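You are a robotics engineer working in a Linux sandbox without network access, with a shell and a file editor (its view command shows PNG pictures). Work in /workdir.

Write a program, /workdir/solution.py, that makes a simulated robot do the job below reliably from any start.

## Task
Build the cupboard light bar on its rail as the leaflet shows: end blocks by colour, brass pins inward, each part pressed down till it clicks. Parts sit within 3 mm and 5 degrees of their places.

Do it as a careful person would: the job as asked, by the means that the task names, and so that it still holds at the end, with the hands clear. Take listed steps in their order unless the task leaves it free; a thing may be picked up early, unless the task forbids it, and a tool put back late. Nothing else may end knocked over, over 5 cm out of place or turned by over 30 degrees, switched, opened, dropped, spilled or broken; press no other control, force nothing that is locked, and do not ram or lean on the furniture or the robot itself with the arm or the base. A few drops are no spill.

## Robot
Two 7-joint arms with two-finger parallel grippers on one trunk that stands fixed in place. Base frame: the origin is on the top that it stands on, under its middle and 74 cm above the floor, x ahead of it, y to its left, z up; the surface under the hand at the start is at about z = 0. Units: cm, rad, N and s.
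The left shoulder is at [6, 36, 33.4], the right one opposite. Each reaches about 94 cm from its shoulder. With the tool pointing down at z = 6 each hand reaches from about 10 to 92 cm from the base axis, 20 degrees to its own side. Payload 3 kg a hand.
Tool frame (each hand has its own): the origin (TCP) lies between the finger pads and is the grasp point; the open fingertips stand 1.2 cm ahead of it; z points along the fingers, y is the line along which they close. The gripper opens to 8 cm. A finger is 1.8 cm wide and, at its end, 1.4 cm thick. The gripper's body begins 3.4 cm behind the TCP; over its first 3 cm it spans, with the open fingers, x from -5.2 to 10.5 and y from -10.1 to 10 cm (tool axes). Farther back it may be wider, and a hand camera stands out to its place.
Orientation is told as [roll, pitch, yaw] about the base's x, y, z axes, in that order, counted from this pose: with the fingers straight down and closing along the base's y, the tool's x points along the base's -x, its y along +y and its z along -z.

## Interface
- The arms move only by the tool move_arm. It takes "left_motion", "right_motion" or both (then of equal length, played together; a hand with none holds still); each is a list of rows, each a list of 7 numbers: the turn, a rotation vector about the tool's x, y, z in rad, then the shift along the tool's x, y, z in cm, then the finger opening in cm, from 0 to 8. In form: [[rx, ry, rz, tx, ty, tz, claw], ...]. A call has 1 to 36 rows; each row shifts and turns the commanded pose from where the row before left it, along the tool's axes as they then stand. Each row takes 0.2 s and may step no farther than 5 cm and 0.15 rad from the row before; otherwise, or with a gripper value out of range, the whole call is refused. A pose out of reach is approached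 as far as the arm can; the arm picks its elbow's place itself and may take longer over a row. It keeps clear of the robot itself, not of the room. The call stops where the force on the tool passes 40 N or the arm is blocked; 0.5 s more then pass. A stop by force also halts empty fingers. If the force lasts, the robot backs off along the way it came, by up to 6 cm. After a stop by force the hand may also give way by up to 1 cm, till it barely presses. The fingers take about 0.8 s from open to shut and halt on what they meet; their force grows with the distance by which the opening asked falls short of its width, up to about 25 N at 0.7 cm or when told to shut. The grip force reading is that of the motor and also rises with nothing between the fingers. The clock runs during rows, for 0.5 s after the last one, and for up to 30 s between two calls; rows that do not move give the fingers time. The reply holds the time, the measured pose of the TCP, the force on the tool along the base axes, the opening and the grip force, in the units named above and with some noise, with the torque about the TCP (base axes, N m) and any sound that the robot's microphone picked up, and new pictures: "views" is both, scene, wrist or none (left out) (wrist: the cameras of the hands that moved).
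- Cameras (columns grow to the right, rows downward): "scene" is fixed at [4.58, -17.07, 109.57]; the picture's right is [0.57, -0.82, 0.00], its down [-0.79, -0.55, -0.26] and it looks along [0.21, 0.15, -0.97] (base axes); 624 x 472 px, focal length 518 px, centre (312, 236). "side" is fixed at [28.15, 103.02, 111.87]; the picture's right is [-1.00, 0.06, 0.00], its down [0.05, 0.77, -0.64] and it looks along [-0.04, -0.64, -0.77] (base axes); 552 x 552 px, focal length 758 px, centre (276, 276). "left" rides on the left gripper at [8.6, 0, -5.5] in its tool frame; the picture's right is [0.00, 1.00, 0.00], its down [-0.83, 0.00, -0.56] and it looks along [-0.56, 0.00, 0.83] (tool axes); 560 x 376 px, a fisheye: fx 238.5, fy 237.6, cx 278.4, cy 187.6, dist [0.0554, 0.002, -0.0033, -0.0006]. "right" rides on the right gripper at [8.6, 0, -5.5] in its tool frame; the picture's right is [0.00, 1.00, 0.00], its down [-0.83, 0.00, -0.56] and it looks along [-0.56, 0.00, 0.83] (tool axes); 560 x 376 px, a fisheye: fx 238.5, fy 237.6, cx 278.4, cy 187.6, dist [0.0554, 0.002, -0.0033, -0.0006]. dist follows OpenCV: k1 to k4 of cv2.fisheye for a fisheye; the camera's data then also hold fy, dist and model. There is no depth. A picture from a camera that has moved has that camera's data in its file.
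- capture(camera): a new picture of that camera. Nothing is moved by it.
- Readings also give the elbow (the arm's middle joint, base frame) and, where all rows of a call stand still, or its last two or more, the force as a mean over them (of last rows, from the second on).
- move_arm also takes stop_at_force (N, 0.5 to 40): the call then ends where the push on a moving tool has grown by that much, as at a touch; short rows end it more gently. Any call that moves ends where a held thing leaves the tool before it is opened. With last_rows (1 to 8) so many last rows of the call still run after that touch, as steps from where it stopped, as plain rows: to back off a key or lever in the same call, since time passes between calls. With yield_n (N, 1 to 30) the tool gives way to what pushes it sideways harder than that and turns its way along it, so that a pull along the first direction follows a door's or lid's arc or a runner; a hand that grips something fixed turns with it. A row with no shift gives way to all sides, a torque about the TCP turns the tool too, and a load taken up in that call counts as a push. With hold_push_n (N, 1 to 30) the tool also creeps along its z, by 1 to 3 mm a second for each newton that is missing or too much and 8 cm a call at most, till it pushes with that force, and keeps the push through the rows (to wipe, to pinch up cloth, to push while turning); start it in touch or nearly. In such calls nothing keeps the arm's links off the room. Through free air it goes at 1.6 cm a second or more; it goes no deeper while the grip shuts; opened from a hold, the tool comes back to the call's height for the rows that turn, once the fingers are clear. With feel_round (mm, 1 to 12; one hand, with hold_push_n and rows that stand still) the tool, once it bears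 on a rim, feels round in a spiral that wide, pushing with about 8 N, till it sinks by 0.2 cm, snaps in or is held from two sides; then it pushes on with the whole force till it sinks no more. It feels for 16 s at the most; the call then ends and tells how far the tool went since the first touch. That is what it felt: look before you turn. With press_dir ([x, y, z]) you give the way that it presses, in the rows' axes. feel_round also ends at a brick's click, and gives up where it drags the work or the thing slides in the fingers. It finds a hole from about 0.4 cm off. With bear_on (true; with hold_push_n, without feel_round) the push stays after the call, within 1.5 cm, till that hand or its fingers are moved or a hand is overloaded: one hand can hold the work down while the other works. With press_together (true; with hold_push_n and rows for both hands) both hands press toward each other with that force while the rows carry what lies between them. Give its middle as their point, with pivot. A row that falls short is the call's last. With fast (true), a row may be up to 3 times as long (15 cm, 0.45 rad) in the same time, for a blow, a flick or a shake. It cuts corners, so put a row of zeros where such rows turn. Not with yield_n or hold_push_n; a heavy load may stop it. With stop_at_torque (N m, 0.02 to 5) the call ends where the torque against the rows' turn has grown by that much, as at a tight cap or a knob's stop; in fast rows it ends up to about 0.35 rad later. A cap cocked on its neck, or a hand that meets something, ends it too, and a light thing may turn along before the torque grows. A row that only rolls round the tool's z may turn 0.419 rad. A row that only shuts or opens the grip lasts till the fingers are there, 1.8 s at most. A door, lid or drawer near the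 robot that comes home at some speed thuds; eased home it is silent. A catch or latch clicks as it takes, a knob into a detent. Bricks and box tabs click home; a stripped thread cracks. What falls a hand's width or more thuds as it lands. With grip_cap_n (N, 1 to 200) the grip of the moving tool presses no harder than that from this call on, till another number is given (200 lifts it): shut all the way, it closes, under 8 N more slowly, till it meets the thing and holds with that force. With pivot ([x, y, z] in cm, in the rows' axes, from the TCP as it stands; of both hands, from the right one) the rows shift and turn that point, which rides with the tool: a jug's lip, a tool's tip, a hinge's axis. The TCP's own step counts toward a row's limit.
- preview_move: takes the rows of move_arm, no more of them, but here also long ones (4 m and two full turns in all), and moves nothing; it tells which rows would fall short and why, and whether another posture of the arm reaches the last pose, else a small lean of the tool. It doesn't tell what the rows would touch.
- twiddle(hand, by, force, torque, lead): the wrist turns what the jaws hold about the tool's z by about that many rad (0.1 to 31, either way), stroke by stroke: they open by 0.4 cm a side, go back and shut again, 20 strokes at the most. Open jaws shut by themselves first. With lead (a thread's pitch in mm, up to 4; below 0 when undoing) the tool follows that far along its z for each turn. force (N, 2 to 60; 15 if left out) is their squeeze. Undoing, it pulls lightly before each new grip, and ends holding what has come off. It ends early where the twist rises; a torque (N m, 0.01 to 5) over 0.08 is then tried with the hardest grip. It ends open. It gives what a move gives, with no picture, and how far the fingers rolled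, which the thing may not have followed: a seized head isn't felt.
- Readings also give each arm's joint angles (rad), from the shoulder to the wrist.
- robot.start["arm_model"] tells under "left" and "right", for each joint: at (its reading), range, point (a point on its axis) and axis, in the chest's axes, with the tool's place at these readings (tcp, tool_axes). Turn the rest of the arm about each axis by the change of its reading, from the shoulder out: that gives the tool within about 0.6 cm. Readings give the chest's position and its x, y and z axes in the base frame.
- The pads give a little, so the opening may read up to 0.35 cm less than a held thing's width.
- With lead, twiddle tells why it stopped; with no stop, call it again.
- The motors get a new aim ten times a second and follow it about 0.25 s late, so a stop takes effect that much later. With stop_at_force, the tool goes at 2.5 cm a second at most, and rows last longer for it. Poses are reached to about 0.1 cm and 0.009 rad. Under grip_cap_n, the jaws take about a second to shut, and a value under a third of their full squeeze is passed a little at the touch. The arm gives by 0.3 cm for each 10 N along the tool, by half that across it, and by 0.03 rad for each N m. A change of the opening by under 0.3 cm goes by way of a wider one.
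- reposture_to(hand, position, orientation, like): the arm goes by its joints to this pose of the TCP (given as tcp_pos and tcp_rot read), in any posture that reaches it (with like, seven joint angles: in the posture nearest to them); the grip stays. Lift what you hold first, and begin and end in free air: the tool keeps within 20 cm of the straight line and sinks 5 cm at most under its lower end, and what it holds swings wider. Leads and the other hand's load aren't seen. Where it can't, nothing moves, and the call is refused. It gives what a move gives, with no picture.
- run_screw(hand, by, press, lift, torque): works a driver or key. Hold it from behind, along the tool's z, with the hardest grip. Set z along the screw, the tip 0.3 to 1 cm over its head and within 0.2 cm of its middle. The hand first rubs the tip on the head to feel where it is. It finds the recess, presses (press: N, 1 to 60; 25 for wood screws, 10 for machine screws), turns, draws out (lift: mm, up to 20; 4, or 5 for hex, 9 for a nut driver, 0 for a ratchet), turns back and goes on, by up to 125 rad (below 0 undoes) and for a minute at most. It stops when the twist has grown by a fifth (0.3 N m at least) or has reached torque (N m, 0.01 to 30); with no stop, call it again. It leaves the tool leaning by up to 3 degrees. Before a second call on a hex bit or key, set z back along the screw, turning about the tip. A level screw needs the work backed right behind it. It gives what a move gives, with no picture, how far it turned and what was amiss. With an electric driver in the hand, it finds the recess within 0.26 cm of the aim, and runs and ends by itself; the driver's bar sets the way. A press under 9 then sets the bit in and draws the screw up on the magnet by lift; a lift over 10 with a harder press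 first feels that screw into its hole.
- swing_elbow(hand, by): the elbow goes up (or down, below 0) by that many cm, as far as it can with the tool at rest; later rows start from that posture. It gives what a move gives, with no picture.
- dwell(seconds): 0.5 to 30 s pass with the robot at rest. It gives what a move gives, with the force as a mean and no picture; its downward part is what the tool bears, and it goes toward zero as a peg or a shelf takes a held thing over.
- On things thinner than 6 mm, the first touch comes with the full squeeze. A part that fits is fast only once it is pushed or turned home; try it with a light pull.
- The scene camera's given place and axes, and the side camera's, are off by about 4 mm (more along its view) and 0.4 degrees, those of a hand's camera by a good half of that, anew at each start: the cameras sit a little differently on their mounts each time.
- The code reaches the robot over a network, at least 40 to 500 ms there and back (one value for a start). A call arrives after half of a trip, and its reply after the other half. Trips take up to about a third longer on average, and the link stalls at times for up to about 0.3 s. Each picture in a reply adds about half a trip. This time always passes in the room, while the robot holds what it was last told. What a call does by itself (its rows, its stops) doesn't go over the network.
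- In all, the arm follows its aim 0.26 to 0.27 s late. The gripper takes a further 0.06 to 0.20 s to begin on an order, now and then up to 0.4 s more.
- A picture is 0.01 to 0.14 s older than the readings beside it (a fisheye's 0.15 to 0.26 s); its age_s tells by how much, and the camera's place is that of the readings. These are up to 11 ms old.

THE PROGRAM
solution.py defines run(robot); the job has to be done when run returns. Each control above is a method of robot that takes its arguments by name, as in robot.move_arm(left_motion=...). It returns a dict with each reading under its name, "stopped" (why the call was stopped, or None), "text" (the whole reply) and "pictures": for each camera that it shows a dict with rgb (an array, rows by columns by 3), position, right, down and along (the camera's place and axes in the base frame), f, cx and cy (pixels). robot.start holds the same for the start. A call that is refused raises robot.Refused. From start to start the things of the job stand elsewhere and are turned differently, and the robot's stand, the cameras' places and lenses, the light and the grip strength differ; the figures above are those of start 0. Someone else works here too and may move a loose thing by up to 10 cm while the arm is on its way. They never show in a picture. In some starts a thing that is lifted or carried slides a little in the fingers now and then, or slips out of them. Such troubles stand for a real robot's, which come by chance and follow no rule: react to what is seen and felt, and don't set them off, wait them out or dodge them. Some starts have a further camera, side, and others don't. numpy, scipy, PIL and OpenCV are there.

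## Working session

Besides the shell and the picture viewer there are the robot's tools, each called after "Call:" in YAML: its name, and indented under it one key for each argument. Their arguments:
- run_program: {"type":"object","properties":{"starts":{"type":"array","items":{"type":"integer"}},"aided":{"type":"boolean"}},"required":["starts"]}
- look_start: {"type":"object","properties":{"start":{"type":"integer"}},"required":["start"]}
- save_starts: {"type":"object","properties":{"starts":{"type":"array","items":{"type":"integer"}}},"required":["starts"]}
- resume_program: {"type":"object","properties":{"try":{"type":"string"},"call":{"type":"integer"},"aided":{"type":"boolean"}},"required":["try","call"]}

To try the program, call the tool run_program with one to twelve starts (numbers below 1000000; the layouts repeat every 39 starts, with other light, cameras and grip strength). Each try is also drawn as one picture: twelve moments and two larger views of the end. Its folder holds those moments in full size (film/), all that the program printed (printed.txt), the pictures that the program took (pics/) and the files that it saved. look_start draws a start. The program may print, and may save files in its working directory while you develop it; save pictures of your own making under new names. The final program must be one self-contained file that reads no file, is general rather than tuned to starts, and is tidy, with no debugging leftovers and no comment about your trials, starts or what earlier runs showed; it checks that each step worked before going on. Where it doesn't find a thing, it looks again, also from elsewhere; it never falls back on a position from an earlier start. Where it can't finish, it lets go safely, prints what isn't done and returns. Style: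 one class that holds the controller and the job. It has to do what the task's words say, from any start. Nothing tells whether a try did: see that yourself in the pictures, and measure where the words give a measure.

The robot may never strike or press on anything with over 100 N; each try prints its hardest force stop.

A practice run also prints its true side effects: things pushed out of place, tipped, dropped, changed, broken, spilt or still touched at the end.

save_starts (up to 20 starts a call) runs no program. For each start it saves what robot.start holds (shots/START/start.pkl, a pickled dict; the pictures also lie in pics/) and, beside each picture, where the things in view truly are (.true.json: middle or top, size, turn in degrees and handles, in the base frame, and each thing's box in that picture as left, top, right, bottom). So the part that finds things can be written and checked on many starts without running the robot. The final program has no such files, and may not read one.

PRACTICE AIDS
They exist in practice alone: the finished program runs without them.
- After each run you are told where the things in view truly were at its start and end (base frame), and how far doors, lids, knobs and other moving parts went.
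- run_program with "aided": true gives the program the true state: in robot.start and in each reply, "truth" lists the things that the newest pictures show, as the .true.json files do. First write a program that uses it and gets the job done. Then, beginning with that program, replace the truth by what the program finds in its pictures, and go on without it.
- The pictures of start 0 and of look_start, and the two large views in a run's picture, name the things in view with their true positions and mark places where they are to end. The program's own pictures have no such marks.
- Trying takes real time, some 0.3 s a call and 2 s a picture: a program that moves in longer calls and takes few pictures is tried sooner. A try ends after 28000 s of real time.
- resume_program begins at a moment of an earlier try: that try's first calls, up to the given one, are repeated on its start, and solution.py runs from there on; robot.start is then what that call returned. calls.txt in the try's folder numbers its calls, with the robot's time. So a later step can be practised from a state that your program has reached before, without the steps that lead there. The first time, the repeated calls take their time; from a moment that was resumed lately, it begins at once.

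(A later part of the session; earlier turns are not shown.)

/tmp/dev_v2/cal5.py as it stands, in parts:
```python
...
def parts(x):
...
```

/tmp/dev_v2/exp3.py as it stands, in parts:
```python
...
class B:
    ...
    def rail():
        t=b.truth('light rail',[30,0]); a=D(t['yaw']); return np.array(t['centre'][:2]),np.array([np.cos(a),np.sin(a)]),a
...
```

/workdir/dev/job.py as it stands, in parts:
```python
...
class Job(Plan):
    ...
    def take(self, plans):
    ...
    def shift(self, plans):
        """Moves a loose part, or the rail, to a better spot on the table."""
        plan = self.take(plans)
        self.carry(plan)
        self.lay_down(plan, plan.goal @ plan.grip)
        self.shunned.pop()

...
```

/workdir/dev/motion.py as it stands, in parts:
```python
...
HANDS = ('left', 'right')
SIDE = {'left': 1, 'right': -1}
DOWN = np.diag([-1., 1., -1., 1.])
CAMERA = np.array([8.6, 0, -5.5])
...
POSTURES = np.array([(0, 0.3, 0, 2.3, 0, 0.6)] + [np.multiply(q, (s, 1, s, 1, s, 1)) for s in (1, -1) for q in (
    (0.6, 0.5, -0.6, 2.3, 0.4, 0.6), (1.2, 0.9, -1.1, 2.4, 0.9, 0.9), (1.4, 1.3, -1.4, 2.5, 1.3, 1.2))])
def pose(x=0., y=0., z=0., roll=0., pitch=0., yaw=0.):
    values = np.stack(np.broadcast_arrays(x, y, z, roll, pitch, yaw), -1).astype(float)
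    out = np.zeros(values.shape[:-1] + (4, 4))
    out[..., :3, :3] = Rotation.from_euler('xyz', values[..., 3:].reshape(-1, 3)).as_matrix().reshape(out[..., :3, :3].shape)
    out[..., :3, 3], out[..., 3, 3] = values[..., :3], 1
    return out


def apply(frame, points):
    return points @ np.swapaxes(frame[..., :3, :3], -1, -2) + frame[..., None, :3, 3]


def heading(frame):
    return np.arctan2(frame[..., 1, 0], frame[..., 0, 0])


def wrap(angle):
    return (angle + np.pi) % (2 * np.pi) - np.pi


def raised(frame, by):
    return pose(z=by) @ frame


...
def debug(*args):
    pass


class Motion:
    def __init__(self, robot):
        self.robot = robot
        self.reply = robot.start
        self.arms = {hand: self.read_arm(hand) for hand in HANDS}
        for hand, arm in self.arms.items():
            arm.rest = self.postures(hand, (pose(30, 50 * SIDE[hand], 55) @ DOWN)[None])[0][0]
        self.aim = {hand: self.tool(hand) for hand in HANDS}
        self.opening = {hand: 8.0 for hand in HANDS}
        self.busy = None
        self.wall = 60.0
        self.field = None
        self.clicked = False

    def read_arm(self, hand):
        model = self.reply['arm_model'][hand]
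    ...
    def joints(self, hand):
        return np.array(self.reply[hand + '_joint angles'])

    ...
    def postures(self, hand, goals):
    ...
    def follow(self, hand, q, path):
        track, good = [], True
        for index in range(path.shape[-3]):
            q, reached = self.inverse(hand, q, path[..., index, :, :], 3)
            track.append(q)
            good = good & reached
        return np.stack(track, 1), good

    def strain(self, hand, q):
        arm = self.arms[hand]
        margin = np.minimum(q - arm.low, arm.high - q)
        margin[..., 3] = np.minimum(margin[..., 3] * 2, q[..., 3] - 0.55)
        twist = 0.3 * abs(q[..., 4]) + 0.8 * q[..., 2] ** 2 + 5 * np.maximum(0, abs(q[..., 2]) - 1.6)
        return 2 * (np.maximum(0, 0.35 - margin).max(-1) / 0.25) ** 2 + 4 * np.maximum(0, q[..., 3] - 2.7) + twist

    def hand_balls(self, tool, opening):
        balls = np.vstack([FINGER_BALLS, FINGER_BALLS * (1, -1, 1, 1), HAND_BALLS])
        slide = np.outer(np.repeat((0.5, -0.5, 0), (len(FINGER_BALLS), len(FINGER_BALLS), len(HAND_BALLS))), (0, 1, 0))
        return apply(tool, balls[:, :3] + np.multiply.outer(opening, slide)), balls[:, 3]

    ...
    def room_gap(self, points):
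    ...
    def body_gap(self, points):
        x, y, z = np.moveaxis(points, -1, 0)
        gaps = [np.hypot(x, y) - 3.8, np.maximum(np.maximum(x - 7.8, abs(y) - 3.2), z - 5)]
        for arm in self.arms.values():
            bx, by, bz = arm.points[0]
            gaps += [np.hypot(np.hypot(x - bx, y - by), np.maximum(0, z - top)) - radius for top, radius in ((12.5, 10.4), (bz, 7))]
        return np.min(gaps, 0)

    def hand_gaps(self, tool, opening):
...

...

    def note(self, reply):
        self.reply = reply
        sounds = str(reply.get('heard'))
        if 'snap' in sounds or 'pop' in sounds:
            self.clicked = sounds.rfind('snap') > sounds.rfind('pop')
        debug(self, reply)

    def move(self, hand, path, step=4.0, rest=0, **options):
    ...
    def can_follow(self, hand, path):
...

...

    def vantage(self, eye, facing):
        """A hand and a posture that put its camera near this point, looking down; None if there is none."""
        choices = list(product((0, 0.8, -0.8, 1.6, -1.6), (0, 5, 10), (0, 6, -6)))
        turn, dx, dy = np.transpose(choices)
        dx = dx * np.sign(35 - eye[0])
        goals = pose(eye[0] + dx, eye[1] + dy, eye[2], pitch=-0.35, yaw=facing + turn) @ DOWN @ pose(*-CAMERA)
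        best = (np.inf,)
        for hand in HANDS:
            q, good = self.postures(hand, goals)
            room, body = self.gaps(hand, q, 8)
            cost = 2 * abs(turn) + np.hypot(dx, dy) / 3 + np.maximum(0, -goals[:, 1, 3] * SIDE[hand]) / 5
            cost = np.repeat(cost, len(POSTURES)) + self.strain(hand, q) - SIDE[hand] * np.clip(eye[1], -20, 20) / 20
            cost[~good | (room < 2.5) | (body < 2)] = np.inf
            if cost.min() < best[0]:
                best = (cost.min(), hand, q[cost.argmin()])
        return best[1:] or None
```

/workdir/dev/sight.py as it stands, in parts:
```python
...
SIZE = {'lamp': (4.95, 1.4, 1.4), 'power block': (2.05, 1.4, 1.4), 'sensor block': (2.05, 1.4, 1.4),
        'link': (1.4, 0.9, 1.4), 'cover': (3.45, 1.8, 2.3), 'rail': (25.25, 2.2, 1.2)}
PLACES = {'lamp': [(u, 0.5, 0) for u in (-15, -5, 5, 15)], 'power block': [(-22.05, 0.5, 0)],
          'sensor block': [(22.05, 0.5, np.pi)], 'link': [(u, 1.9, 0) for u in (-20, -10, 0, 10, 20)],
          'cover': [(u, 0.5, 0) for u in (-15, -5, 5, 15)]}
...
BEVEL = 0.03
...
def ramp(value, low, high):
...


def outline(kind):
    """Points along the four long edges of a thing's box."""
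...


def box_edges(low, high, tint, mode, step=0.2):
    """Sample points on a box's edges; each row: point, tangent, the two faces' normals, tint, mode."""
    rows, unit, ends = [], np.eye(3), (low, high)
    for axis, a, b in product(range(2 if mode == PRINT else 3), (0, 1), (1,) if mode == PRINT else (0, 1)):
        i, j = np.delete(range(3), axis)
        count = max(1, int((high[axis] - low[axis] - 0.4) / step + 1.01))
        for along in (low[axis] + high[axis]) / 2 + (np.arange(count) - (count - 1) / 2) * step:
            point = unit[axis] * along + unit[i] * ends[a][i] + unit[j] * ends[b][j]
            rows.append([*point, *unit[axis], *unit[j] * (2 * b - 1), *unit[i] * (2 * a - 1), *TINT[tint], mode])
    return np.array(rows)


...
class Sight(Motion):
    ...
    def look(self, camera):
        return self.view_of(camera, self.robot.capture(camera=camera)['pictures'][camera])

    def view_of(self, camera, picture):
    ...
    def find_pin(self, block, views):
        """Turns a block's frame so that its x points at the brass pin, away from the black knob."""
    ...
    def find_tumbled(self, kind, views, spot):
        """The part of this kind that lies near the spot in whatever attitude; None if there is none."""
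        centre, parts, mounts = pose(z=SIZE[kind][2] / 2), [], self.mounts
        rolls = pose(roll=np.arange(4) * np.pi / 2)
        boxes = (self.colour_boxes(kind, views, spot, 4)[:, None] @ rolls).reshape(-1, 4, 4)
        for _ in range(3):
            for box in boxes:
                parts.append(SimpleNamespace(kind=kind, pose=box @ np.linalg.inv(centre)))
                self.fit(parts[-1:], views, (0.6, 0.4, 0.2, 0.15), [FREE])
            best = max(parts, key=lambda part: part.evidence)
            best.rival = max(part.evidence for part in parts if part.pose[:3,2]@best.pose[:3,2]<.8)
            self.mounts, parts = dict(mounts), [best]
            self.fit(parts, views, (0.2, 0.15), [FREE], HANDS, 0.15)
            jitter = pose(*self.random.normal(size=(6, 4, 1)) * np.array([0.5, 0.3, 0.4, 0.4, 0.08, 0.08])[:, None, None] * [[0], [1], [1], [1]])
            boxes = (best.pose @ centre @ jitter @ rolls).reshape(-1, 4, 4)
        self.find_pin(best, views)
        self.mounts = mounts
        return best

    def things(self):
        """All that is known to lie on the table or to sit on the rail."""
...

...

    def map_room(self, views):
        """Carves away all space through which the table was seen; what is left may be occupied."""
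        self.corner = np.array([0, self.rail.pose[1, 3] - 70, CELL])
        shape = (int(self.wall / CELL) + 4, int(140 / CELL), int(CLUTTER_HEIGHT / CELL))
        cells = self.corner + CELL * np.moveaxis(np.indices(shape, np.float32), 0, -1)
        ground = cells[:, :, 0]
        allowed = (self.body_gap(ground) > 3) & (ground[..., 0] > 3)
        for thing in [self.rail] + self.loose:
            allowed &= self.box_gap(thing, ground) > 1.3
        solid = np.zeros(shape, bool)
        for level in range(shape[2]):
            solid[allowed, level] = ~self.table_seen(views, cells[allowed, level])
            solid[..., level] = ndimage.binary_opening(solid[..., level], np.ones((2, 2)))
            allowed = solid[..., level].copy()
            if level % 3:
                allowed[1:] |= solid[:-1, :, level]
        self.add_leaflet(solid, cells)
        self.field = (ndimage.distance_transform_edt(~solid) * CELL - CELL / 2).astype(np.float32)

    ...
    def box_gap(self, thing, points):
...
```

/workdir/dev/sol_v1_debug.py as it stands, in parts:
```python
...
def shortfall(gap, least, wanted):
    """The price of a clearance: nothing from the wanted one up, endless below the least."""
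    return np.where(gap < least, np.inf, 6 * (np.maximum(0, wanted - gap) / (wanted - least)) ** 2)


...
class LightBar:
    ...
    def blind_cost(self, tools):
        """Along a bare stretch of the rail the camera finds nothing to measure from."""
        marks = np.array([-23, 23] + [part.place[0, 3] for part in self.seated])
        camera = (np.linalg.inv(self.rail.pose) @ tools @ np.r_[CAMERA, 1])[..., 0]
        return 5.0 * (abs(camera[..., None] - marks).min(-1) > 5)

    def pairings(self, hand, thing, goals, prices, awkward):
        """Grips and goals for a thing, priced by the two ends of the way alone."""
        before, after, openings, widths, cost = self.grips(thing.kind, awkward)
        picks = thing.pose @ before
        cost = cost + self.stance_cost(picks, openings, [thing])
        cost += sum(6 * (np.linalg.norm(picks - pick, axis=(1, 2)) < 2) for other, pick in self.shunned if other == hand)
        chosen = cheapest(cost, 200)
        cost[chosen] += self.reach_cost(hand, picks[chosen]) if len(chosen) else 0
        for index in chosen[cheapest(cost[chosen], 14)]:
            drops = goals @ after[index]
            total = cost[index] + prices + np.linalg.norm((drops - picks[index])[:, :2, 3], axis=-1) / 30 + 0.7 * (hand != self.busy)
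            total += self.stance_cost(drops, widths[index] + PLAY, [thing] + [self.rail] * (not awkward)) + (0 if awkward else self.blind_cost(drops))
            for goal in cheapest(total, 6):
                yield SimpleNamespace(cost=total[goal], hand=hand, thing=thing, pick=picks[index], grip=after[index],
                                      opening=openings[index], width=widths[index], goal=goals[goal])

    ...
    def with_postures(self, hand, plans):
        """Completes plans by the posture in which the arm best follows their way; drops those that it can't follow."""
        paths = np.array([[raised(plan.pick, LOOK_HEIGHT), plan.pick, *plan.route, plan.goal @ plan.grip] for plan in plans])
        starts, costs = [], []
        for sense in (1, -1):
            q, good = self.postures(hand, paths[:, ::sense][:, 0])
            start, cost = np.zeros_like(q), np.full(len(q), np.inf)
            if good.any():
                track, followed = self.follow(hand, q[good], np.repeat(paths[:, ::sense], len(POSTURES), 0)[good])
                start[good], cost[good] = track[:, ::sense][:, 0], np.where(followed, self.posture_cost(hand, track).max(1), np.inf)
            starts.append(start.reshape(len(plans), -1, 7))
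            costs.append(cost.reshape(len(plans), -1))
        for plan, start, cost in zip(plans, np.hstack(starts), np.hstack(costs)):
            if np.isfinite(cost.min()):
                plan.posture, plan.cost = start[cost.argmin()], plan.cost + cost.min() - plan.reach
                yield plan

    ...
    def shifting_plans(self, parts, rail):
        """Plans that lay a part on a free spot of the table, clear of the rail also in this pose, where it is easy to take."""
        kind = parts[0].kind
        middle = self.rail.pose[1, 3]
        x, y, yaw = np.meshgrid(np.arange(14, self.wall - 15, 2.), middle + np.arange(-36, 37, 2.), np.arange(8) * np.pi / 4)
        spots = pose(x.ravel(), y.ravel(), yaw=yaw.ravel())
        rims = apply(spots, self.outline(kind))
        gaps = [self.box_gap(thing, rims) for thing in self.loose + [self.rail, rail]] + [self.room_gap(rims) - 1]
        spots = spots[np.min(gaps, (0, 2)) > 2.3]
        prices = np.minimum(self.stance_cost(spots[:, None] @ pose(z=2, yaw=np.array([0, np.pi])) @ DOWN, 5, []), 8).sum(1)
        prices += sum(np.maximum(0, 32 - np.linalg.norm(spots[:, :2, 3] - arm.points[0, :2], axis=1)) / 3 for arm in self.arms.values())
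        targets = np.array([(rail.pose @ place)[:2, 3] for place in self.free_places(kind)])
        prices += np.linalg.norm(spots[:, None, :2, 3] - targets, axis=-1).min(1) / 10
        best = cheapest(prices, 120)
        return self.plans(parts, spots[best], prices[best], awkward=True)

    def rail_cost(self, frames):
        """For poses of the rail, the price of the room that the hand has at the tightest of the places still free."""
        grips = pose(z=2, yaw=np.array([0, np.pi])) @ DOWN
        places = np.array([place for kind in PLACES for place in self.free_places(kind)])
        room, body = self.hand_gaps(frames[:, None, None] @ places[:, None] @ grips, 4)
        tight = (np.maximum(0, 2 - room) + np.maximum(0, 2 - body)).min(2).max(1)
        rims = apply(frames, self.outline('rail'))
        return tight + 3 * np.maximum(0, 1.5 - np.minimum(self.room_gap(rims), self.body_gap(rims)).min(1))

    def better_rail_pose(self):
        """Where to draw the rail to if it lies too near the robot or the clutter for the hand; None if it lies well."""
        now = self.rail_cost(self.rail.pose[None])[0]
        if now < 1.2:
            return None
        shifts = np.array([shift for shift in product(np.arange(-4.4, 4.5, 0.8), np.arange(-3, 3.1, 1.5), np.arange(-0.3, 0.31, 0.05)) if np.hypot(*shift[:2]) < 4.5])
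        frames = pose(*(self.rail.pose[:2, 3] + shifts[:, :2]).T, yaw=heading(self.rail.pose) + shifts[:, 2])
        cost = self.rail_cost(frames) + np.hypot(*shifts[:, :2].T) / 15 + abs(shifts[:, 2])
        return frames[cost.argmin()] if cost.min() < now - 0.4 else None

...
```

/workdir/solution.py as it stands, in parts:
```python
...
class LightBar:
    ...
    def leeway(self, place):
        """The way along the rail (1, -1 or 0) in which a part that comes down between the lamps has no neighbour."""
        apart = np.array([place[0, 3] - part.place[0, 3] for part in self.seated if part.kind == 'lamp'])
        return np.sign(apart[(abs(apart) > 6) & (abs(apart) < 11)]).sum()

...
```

```bash
cd /workdir/dev; cp -r /workdir/dev /tmp/dev_v2b; cat > plan.py <<'E'
from sight import *
#--
GRIP_DEPTH = {'cover': 1.3, 'rail': 1.0}
PLAY = 0.9
CARRY_HEIGHT = 4.1
LOOK_HEIGHT = 5.5
PITCHES = (0, 0.25, -0.2, 0.5, 0.7, -0.38, 0.85)
ROLLS = (0, 0.15, -0.15, 0.3, -0.3, 0.45, -0.45, 0.62, -0.62)
# The price of a part's coming to rest on its +x, +y, +z, -x, -y or -z face.
RESTING = (14, 12, 26, 14, 12, 0)
MOUNTING, LAYING, SLIDING = range(3)


def shortfall(gap, least, wanted):
    """The price of a clearance: nothing from the wanted one up, endless below the least."""
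    return np.where(gap < least, np.inf, 6 * (np.maximum(0, wanted - gap) / (wanted - least)) ** 2)


def cheapest(cost, count):
    order = np.argsort(cost)[:count]
    return order[np.isfinite(cost[order])]


def leaning(pitch, roll, yaw):
    """A tool that points down but for these turns; the pitch is about the line along which the fingers close."""
    return pose(roll=roll, yaw=yaw) @ pose(pitch=pitch) @ DOWN


def lean_of(tool):
    return Rotation.from_matrix((tool @ DOWN)[:3, :3]).as_euler('yxz')


def fingertips(tools, openings):
    """The outer corners of the fingertips."""
    corners = np.array(list(product((-0.9, 0.9), (-1, 1), (1.2,))))
    return apply(tools, corners + np.multiply.outer(np.asarray(openings) / 2 + 0.4, corners * (0, 1, 0)))


class Plan(Sight):
    def __init__(self, robot):
        super().__init__(robot)
        self.shunned = []

    def corners(self, kind):
        return np.array([corner for box in self.shapes[kind][1] for corner in product(*np.transpose(box))])

    def pinches(self, thing, awkward):
        """Ways to take a thing as it lies: the tool's poses, the openings to come with, the least widths and the prices."""
        half, axes = np.multiply(SIZE[thing.kind], (1, 1, 0.5)), thing.pose[:3, :3].T
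        corners, ways = apply(thing.pose, self.corners(thing.kind)), []
        free = awkward and thing is not self.rail
        flip, slide, pitch, roll = np.array(list(product(
            (0, np.pi), (0, 1, -1, 2, -2)[:5 if awkward else 3], PITCHES[:7 if free else 4], ROLLS[:(3 if lies_flat(thing) else 7) if free else 1]))).T
        for across in range(3) if free else (1,):
            if half[across] < 3.6 and abs(axes[across, 2]) < 0.87:
                along, up = sorted(np.delete(range(3), across), key=lambda axis: abs(axes[axis, 2]))
                yaw = np.arctan2(-axes[across, 0], axes[across, 1]) + flip
                tools = leaning(pitch, roll, yaw)
                closing = tools[:, :3, 1]
                low, high = (closing @ corners.T).min(1), (closing @ corners.T).max(1)
                opening = high - low + 2 * BEVEL + PLAY
                spot = middle(thing) + np.outer(slide * min(0.3 * half[along], 5), axes[along])
                edge = spot[:, 2] + half[up] * abs(axes[up, 2]) - half[across] * abs(axes[across, 2])
                tips = edge - GRIP_DEPTH.get(thing.kind, 0.8) - abs(roll) * (opening + 1.4)
                spot[:, 2] = np.maximum(tips, 0.2) - fingertips(tools, opening)[..., 2].min(1)
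                aside = ((low + high) / 2 - (spot * closing).sum(1)) / np.cos(roll) ** 2
                tools[:, :3, 3] = spot + aside[:, None] * closing * (1, 1, 0)
                askew = np.arccos(np.minimum(abs(closing @ axes[across]), 1))
                price = 1.2 * abs(slide) + 7 * abs(pitch) + 15 * abs(roll) + 15 * askew + 2 * (across == 0)
                width = np.full(len(tools), 2 * (half[across] if lies_flat(thing) else half.min()))
                ways.append([column[opening <= 8] for column in (tools, opening, width, price)])
        return [np.concatenate(column) for column in zip(*ways)]

    def pokes(self, thing):
        """Like pinches, for setting the closed fingertips on top of a thing."""
        yaw, slide, pitch = np.array(list(product(np.arange(12) * np.pi / 6, (0, 1, -1), PITCHES))).T
        tools = leaning(pitch, 0, heading(thing.pose) + yaw)
        tips = apply(tools, np.outer(-0.9 * np.sign(pitch), (1, 0, 0))[:, None] * (-1, 0, 0) + (0, 0, 1.2))[:, 0]
        top = abs(thing.pose[2, 1:3]) @ np.multiply(SIZE[thing.kind][1:], (1, 0.5))
        tools[:, :3, 3] = middle(thing) + np.outer(slide * 0.5 * SIZE[thing.kind][0], thing.pose[:3, 0]) + (0, 0, top) - tips
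        return tools, 0 * yaw, 0 * yaw, 3 * abs(slide) + 6 * abs(pitch)

    def landings(self, kind, grips, openings):
        """For each grip, the part's best pose above a spot of the table at which to let go, so that it gets
        onto its foot or nearer to that, and the price."""
        pitch, roll = np.array(list(product(PITCHES, ROLLS))).T
        tools = leaning(pitch, roll, 0)
        frames = tools @ np.linalg.inv(grips)[:, None]
        length, width, height = SIZE[kind]
        weight = height * (0.65 if kind == 'cover' else 0.5)
        toward = np.maximum(0, np.dstack([-frames[..., 2, :3], frames[..., 2, :3]]) / (length, width, height - weight, length, width, weight)) ** 6
        centres, radii = self.hand_balls(tools, 0)
        hand = np.minimum((centres[:, 8:, 2] - radii[8:]).min(1) - 0.8, fingertips(tools, openings[:, None])[..., 2].min(-1) - 0.15)
        part = apply(frames, self.corners(kind))[..., 2].min(-1) - BEVEL
        price = toward @ RESTING / toward.sum(-1) + 10 * np.arccos(np.clip(frames[..., 2, 2], -1, 1)) + 8 * np.maximum(0, part - hand)
        price += 5 * abs(roll) + 4 * abs(pitch)
        best = np.arange(len(grips)), price.argmin(1)
        frames = pose(z=-np.minimum(part, hand)[best], yaw=-heading(frames[best])) @ frames[best]
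        frames[:, :2, 3] = -frames[:, :2, 2] * height / 2
        return frames, price[best]

    def stance_cost(self, tools, openings, things):
        """The price of the room that the hand has in these poses, among these things and all that stands about."""
        centres, radii = self.hand_balls(tools, openings)
        room, body = self.hand_gaps(tools, openings)
        gap = np.full(room.shape, 9.)
        for thing in things:
            near = self.box_gap(thing, tools[..., :3, 3]) < 15
            gap[near] = np.minimum(gap[near], (self.box_gap(thing, centres[near]) - radii).min(-1))
        table = (centres[..., 8:, 2] - radii[8:]).min(-1)
        return shortfall(room, 0.3, 3) + shortfall(body, 0.1, 2) + shortfall(gap, -0.1, 0.6) + shortfall(table, 0.4, 1.5)

    def posture_cost(self, hand, q):
        room, body = self.gaps(hand, q, 4, with_hand=False)
        return self.strain(hand, q) + shortfall(room, 0.2, 2) + shortfall(body, -0.3, 1.5)

    def reach_cost(self, hand, tools):
        q, good = self.postures(hand, tools)
        cost = np.where(good, self.posture_cost(hand, q), np.inf).reshape(len(tools), -1).min(1)
        return cost + np.maximum(0, -tools[:, 1, 3] * SIDE[hand] - 8) / 20

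    def blind_cost(self, tools):
        """Along a bare stretch of the rail the camera finds nothing to measure from."""
        marks = np.array([-23, 23] + [part.place[0, 3] for part in self.seated])
        camera = (np.linalg.inv(self.rail.pose) @ tools @ np.r_[CAMERA, 1])[..., 0]
        return 5.0 * (abs(camera[..., None] - marks).min(-1) > 5)

    def pairings(self, hand, thing, goals, prices, purpose):
        """Grips and goals for a thing, priced by the two ends of the way alone."""
        poked = purpose == SLIDING and thing is not self.rail
        picks, openings, widths, cost = self.pokes(thing) if poked else self.pinches(thing, purpose != MOUNTING)
        grips = np.linalg.inv(thing.pose) @ picks
        tilts, price = self.landings(thing.kind, grips, openings) if purpose == LAYING else (np.tile(np.eye(4), (len(grips), 1, 1)), 0)
        cost = cost + price + self.stance_cost(picks, openings, self.things(thing))
        cost += sum(6 * (np.linalg.norm(picks - pick, axis=(1, 2)) < 2) for other, pick in self.shunned if other == hand)
        chosen = cheapest(cost, 200)
        cost[chosen] += self.reach_cost(hand, picks[chosen]) if len(chosen) else 0
        around = [other for other in (self.loose if purpose == MOUNTING else self.things()) if other is not thing]
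        for index in chosen[cheapest(cost[chosen], 14)]:
            drops = goals @ tilts[index] @ grips[index]
            total = cost[index] + prices + np.linalg.norm((drops - picks[index])[:, :2, 3], axis=-1) / 30 + 0.7 * (hand != self.busy)
            total += self.stance_cost(drops, openings[index], around) + (self.blind_cost(drops) if purpose == MOUNTING else 0)
            for goal in cheapest(total, 6):
                yield SimpleNamespace(cost=total[goal], purpose=purpose, hand=hand, thing=thing, pick=picks[index], drop=drops[goal],
                                      held=np.linalg.inv(grips[index]), opening=openings[index], width=widths[index])

    def routes(self, plan):
        """The plan with its best way from the pick to the drop, once for either sense of the turn."""
        along = np.linspace(0, 1, 28)
        start, goal = plan.pick @ plan.held, plan.drop @ plan.held
        line = start[:3, 3] + along[:, None] * (goal - start)[:3, 3]
        slid = plan.purpose == SLIDING
        bulge, delay, extra = np.array([(0, 0, 0.)] if slid else list(product((0, 3, -3, 7, -7, 13), (0, 0.25), (0, 7)))).T[..., None]
        swell = np.minimum(1, 5 * np.minimum(along, 1 - along))
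        turn = wrap(lean_of(plan.drop) - lean_of(plan.pick))
        for change in (turn, turn - (0, 0, 2 * np.pi * np.sign(turn[2]))):
            if abs(change[2]) > (1 if slid else 5):
                continue
            frames = leaning(*np.moveaxis(lean_of(plan.pick) + ramp(along, delay, 1 - delay)[..., None] * change, -1, 0)) @ plan.held
            frames[..., :3, 3] = 0
            lowest = apply(frames, outline(plan.thing.kind))[..., 2].min(-1)
            frames = pose(line[:, 0] + bulge * swell, line[:, 1], line[:, 2] if slid else CARRY_HEIGHT - lowest + extra * swell) @ frames
            tools = frames @ np.linalg.inv(plan.held)
            room, body = (gap.min(-1) for gap in self.hand_gaps(tools, plan.opening))
            if not slid:
                room = np.minimum(room, self.room_gap(apply(frames, outline(plan.thing.kind))).min((1, 2)))
            over_rail = (abs(apply(np.linalg.inv(self.rail.pose), frames[..., :3, 3])[..., 1]) < 4).mean(1) * np.linalg.norm(line[-1] - line[0])
            cost = shortfall(room, 0.3, 2.5) + shortfall(body, 0.1, 1.5) + (abs(bulge) / 10 + extra / 2 + delay / 2)[:, 0] + over_rail / 10
            if np.isfinite(cost.min()):
                yield SimpleNamespace(**{**vars(plan), 'route': tools[cost.argmin()], 'cost': plan.cost + cost.min() + abs(change[2]) / 3})

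    def with_postures(self, hand, plans):
        """Completes plans by the posture in which the arm best follows their way; drops those that it can't follow."""
        paths = np.array([[raised(plan.pick, LOOK_HEIGHT), plan.pick, *plan.route, plan.drop] for plan in plans])
        starts, costs = [], []
        for sense in (1, -1):
            q, good = self.postures(hand, paths[:, ::sense][:, 0])
            start, cost = np.zeros_like(q), np.full(len(q), np.inf)
            if good.any():
                track, followed = self.follow(hand, q[good], np.repeat(paths[:, ::sense], len(POSTURES), 0)[good])
                start[good], cost[good] = track[:, ::sense][:, 0], np.where(followed, self.posture_cost(hand, track).max(1), np.inf)
            starts.append(start.reshape(len(plans), -1, 7))
            costs.append(cost.reshape(len(plans), -1))
        for plan, start, cost in zip(plans, np.hstack(starts), np.hstack(costs)):
            if np.isfinite(cost.min()):
                plan.posture, plan.cost = start[cost.argmin()], plan.cost + cost.min() - plan.reach
                yield plan

    def plans(self, purpose, offers):
        """Plans that take a thing to a goal, the cheapest first; each offer has a thing, its goals and their prices."""
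        queue, ready = [], []
        for hand in HANDS:
            pairings = sorted((plan for offer in offers for plan in self.pairings(hand, *offer, purpose)), key=lambda plan: plan.cost)[:120]
            for plan, reach in zip(pairings, self.reach_cost(hand, np.array([plan.drop for plan in pairings])) if pairings else ()):
                plan.reach, plan.cost = reach / 2, plan.cost + reach
                queue += [plan] * bool(np.isfinite(reach))
        queue = sorted(queue, key=lambda plan: plan.cost)[:96]
        while queue:
            batch, queue = [routed for plan in queue[:12] for routed in self.routes(plan)], queue[12:]
            for hand in {plan.hand for plan in batch}:
                ready += self.with_postures(hand, [plan for plan in batch if plan.hand == hand])
            ready.sort(key=lambda plan: plan.cost)
            while ready and (not queue or ready[0].cost < queue[0].cost + 3):
                yield ready.pop(0)

    def free_places(self, kind):
        places = [pose(u, 0, z, yaw=yaw) for u, z, yaw in PLACES[kind]]
        return [place for place in places if not any(part.kind == kind and abs(part.place[0, 3] - place[0, 3]) < 1 for part in self.seated)]

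    def leeway(self, place):
        """The way along the rail (1, -1 or 0) in which a part that comes down between the lamps has no neighbour."""
        apart = np.array([place[0, 3] - part.place[0, 3] for part in self.seated if part.kind == 'lamp'])
        return np.sign(apart[(abs(apart) > 6) & (abs(apart) < 11)]).sum()

    def best_places(self, part):
        """The free places in which this part has least often failed to click, either way round where that is allowed."""
        places = self.free_places(part.kind)
        tries = [part.refusals.count(round(place[0, 3])) for place in places]
        return np.array([place @ pose(yaw=flip) for place, count in zip(places, tries) if count == min(tries)
                         for flip in (0, np.pi)[:1 if 'block' in part.kind else 2]])

    def mounting_plans(self, parts):
        offers = []
        for part in parts:
            places = self.best_places(part)
            offers.append((part, self.rail.pose @ places, np.array([2.0 * (part.kind == 'lamp' and not self.leeway(place)) for place in places])))
        return self.plans(MOUNTING, offers)

    def onward(self, plan):
        """The plan that takes a held part on to the next place worth trying; None if this arm can't."""
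        hand, options = plan.hand, []
        for drop in self.rail.pose @ self.best_places(plan.thing) @ np.linalg.inv(plan.held):
            cost = self.stance_cost(drop[None], plan.opening, [other for other in self.loose if other is not plan.thing])[0]
            for option in self.routes(SimpleNamespace(**{**vars(plan), 'pick': self.aim[hand], 'drop': drop, 'cost': cost})):
                track, followed = self.follow(hand, self.joints(hand)[None], np.array([*option.route, drop]))
                option.cost += self.posture_cost(hand, track).max() if followed[0] else np.inf
                options.append(option)
        best = min(options, key=lambda option: option.cost, default=None)
        return best if best and best.cost < 14 and self.can_follow(hand, [*best.route, best.drop]) else None

    def crowding(self, frames):
        """The price of lying near the arms' bases, where the elbows are cramped."""
        return sum(np.maximum(0, 32 - np.linalg.norm(frames[:, :2, 3] - arm.points[0, :2], axis=1)) / 3 for arm in self.arms.values())

    def laying_plans(self, parts, rail):
        """Plans that lay a part on a free spot of the table, clear of the rail also in this pose, where it is easy to take."""
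        kind = parts[0].kind
        x, y, yaw = np.meshgrid(np.arange(14, self.wall - 15, 2.), self.rail.pose[1, 3] + np.arange(-36, 37, 2.), np.arange(8) * np.pi / 4)
        spots = pose(x.ravel(), y.ravel(), yaw=yaw.ravel())
        rims = apply(spots, outline(kind) * (1, 1, 0) + (0, 0, 0.6))
        gaps = np.min([self.box_gap(thing, rims) for thing in self.things() + [rail]] + [self.room_gap(rims) - 1], (0, 2))
        spots, gaps = spots[gaps > 2.3], gaps[gaps > 2.3]
        prices = np.minimum(self.stance_cost(spots[:, None] @ pose(z=2, yaw=np.array([0, np.pi])) @ DOWN, 5, self.things()), 8).sum(1)
        targets = np.array([(rail.pose @ place)[:2, 3] for place in self.free_places(kind)])
        prices += self.crowding(spots) + np.linalg.norm(spots[:, None, :2, 3] - targets, axis=-1).min(1) / 10
        prices += 0 if lies_flat(parts[0]) else 2 * np.maximum(0, 5 - gaps)
        best = cheapest(prices, 120)
        return self.plans(LAYING, [(part, spots[best], prices[best]) for part in parts])

    def sliding_plans(self, parts):
        """Plans that slide a part under the closed fingertips to where it can be taken."""
        turn, far = np.array(list(product(np.arange(16) * np.pi / 8, (3, 5.5, 8)))).T
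        steps = pose(*np.multiply.outer(far * [np.cos(turn), np.sin(turn)], np.linspace(0, 1, 9)))
        offers = []
        for part in parts:
            rims = apply(steps @ part.pose, outline(part.kind))
            gaps = np.min([self.box_gap(thing, rims) for thing in self.things(part)] + [self.room_gap(rims), self.body_gap(rims)], (0, 3))
            shifts = steps[(gaps > np.minimum(gaps[:, :1], 0.5) - 0.05).all(1), -1]
            picks, openings, _, price = self.pinches(part, not lies_flat(part))
            easy = cheapest(price, 40)
            if len(shifts):
                tools = shifts[:, None] @ picks[easy]
                cost = price[easy] - price.min() + self.stance_cost(tools, openings[easy], self.things(part))
                tools = tools[np.arange(len(tools)), cost.argmin(1)]
                cost = cost.min(1) + np.min([self.reach_cost(hand, tools) for hand in HANDS], 0)
                offers.append((part, shifts @ part.pose, (6 if lies_flat(part) else 40) + np.minimum(cost, 20) / 2 + self.crowding(shifts @ part.pose) / 2))
        return self.plans(SLIDING, offers)

    def rail_cost(self, frames):
        """For poses of the rail, the price of the room that the hand has at the tightest of the places still free."""
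        grips = pose(z=2, yaw=np.array([0, np.pi])) @ DOWN
        places = np.array([place for kind in PLACES for place in self.free_places(kind)])
        room, body = self.hand_gaps(frames[:, None, None] @ places[:, None] @ grips, 4)
        tight = (np.maximum(0, 2 - room) + np.maximum(0, 2 - body)).min(2).max(1)
        rims = apply(frames, outline('rail'))
        return tight + 3 * np.maximum(0, 1.5 - np.minimum(self.room_gap(rims), self.body_gap(rims)).min(1))

    def better_rail_pose(self):
        """Where to draw the rail to if it lies too near the robot or the clutter for the hand; None if it lies well."""
        now = self.rail_cost(self.rail.pose[None])[0]
        if now < 1.2:
            return None
        shifts = np.array([shift for shift in product(np.arange(-4.4, 4.5, 0.8), np.arange(-3, 3.1, 1.5), np.arange(-0.3, 0.31, 0.05)) if np.hypot(*shift[:2]) < 4.5])
        frames = pose(*(self.rail.pose[:2, 3] + shifts[:, :2]).T, yaw=heading(self.rail.pose) + shifts[:, 2])
        cost = self.rail_cost(frames) + np.hypot(*shifts[:, :2].T) / 15 + abs(shifts[:, 2])
        return frames[cost.argmin()] if cost.min() < now - 0.4 else None
E
python - <<'E'
import re
s=open('sight.py').read()
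s=s.replace('''def box_edges(''','''def middle(thing):
    return thing.pose[:3, 3] + thing.pose[:3, 2] * SIZE[thing.kind][2] / 2


def lies_flat(thing):
    return thing.pose[2, 2] > 0.995 and thing.pose[2, 3] < 0.3


def flattened(frame):
    return pose(*frame[:2, 3], yaw=heading(frame))


def box_edges(''',1)
s=s.replace('''            best.rival = max(part.evidence for part in parts if part.pose[:3,2]@best.pose[:3,2]<.8)\n''','')
s=s.replace('''        self.find_pin(best, views)
        self.mounts = mounts
        return best
''','''        self.find_pin(best, views)
        self.mounts = mounts
        debug(self, 'tumbled', views, best, spot)
        return (flattened(best.pose) if lies_flat(best) else best.pose) if best.support > 0.55 else None
''')
s=s.replace('''"""The part of this kind that lies near the spot in whatever attitude; None if there is none."""''','''"""The pose of the part of this kind that lies near the spot in whatever attitude; None if there is none."""''')
s=re.sub(r'    def things\(self\):\n.*\n.*\n','''    def things(self, but=None):
        """All that is known to lie on the table or to sit on the rail."""
        for part in self.seated:
            part.pose = self.rail.pose @ part.place
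        return [thing for thing in self.loose + [self.rail] + self.seated if thing is not but]
''',s)
s=s.replace('''        return self.view_of(camera, self.robot.capture(camera=camera)['pictures'][camera])''','''        reply = self.robot.capture(camera=camera)
        self.listen(reply)
        return self.view_of(camera, reply['pictures'][camera])''')
s=s.replace('''    def map_room(self, views):
        """Carves away all space through which the table was seen; what is left may be occupied."""''','''    def map_room(self, views, parts):
        """Carves away all space through which the table was seen; what is left, but for rail and parts, may be occupied."""''')
s=s.replace('''        for thing in [self.rail] + self.loose:
            allowed &= self.box_gap(thing, ground) > 1.3
''','''        for thing, level in product([self.rail] + parts, (0, 3, 6)):
            allowed &= self.box_gap(thing, cells[:, :, level]) > 1.3
''')
open('sight.py','w').write(s)
s=open('motion.py').read()
s=s.replace('''    def note(self, reply):
        self.reply = reply
        sounds = str(reply.get('heard'))
        if 'snap' in sounds or 'pop' in sounds:
            self.clicked = sounds.rfind('snap') > sounds.rfind('pop')
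        debug(self, reply)
''','''    def listen(self, reply):
        """A part snaps as it clicks in and pops as it comes loose again."""
        sounds = str(reply.get('heard'))
        self.clicks += sounds.count('snap') - sounds.count('pop')
        if 'snap' in sounds or 'pop' in sounds:
            self.clicked = sounds.rfind('snap') > sounds.rfind('pop')
        debug(self, reply)

    def note(self, reply):
        self.reply = reply
        self.listen(reply)
''')
s=s.replace("        self.clicked = False\n\n    def read_arm","        self.clicks = 0\n        self.clicked = False\n\n    def read_arm")
i=s.index('    def vantage(')
s=s[:i]+'''    def vantage(self, x, y, z, facing, price):
        """The hand and the posture that put a camera, looking down, at the best of these points; None if there are none."""
        goals = pose(x, y, z, pitch=-0.35, yaw=facing) @ DOWN @ pose(*-CAMERA)
        best = (np.inf,)
        for hand in HANDS:
            q, good = self.postures(hand, goals)
            room, body = self.gaps(hand, q, 8)
            cost = price + np.maximum(0, -goals[:, 1, 3] * SIDE[hand]) / 5 - SIDE[hand] * np.clip(y[0], -20, 20) / 20
            cost = np.repeat(cost, len(POSTURES)) + self.strain(hand, q)
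            cost[~good | (room < 2.5) | (body < 2)] = np.inf
            if cost.min() < best[0]:
                best = (cost.min(), hand, q[cost.argmin()])
        return best[1:] or None

    def overview(self, x, y, z, facing):
        """A vantage at or near this point."""
        turn, dx, dy = np.array(list(product((0, 0.8, -0.8, 1.6, -1.6), (0, 5, 10), (0, 6, -6)))).T
        return self.vantage(x + dx * np.sign(35 - x), y + dy, z, facing + turn, 2 * abs(turn) + np.hypot(dx, dy) / 3)

    def close_up(self, spot, facing):
        """A vantage from which a spot is seen from near by, about in this direction."""
        turn, back, height = np.array(list(product((0, 0.35, -0.35, 0.7, -0.7), (0.45, 0.15, 0.7), (18, 24, 30)))).T
        x, y = spot[:2, None] - back * height * [np.cos(facing + turn), np.sin(facing + turn)]
        return self.vantage(x, y, height, facing + turn, 4 * abs(turn) + 8 * abs(back - 0.45) + height / 2)
'''
open('motion.py','w').write(s)
E
python - <<'E'
import sys; sys.path.insert(0,'/workdir/dev')
from plan import *
for p in (0.5,-0.38):
    t=leaning(p,0,0); print(p, fingertips(t,0).round(2), apply(t,np.array([[0.9*np.sign(p),0,1.2]])))
print(lean_of(leaning(.3,.2,1.)))
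E
```

```text
0.5 [[ 0.21 -1.4  -1.48]
 [ 0.21  1.4  -1.48]
 [-1.37 -1.4  -0.62]
 [-1.37  1.4  -0.62]] [[-1.36513495  0.         -0.62161609]]
-0.38 [[ 1.28 -1.4  -0.78]
 [ 1.28  1.4  -0.78]
 [-0.39 -1.4  -1.45]
 [-0.39  1.4  -1.45]] [[ 1.28090274  0.         -0.78056914]]
[0.3 0.2 1. ]
```

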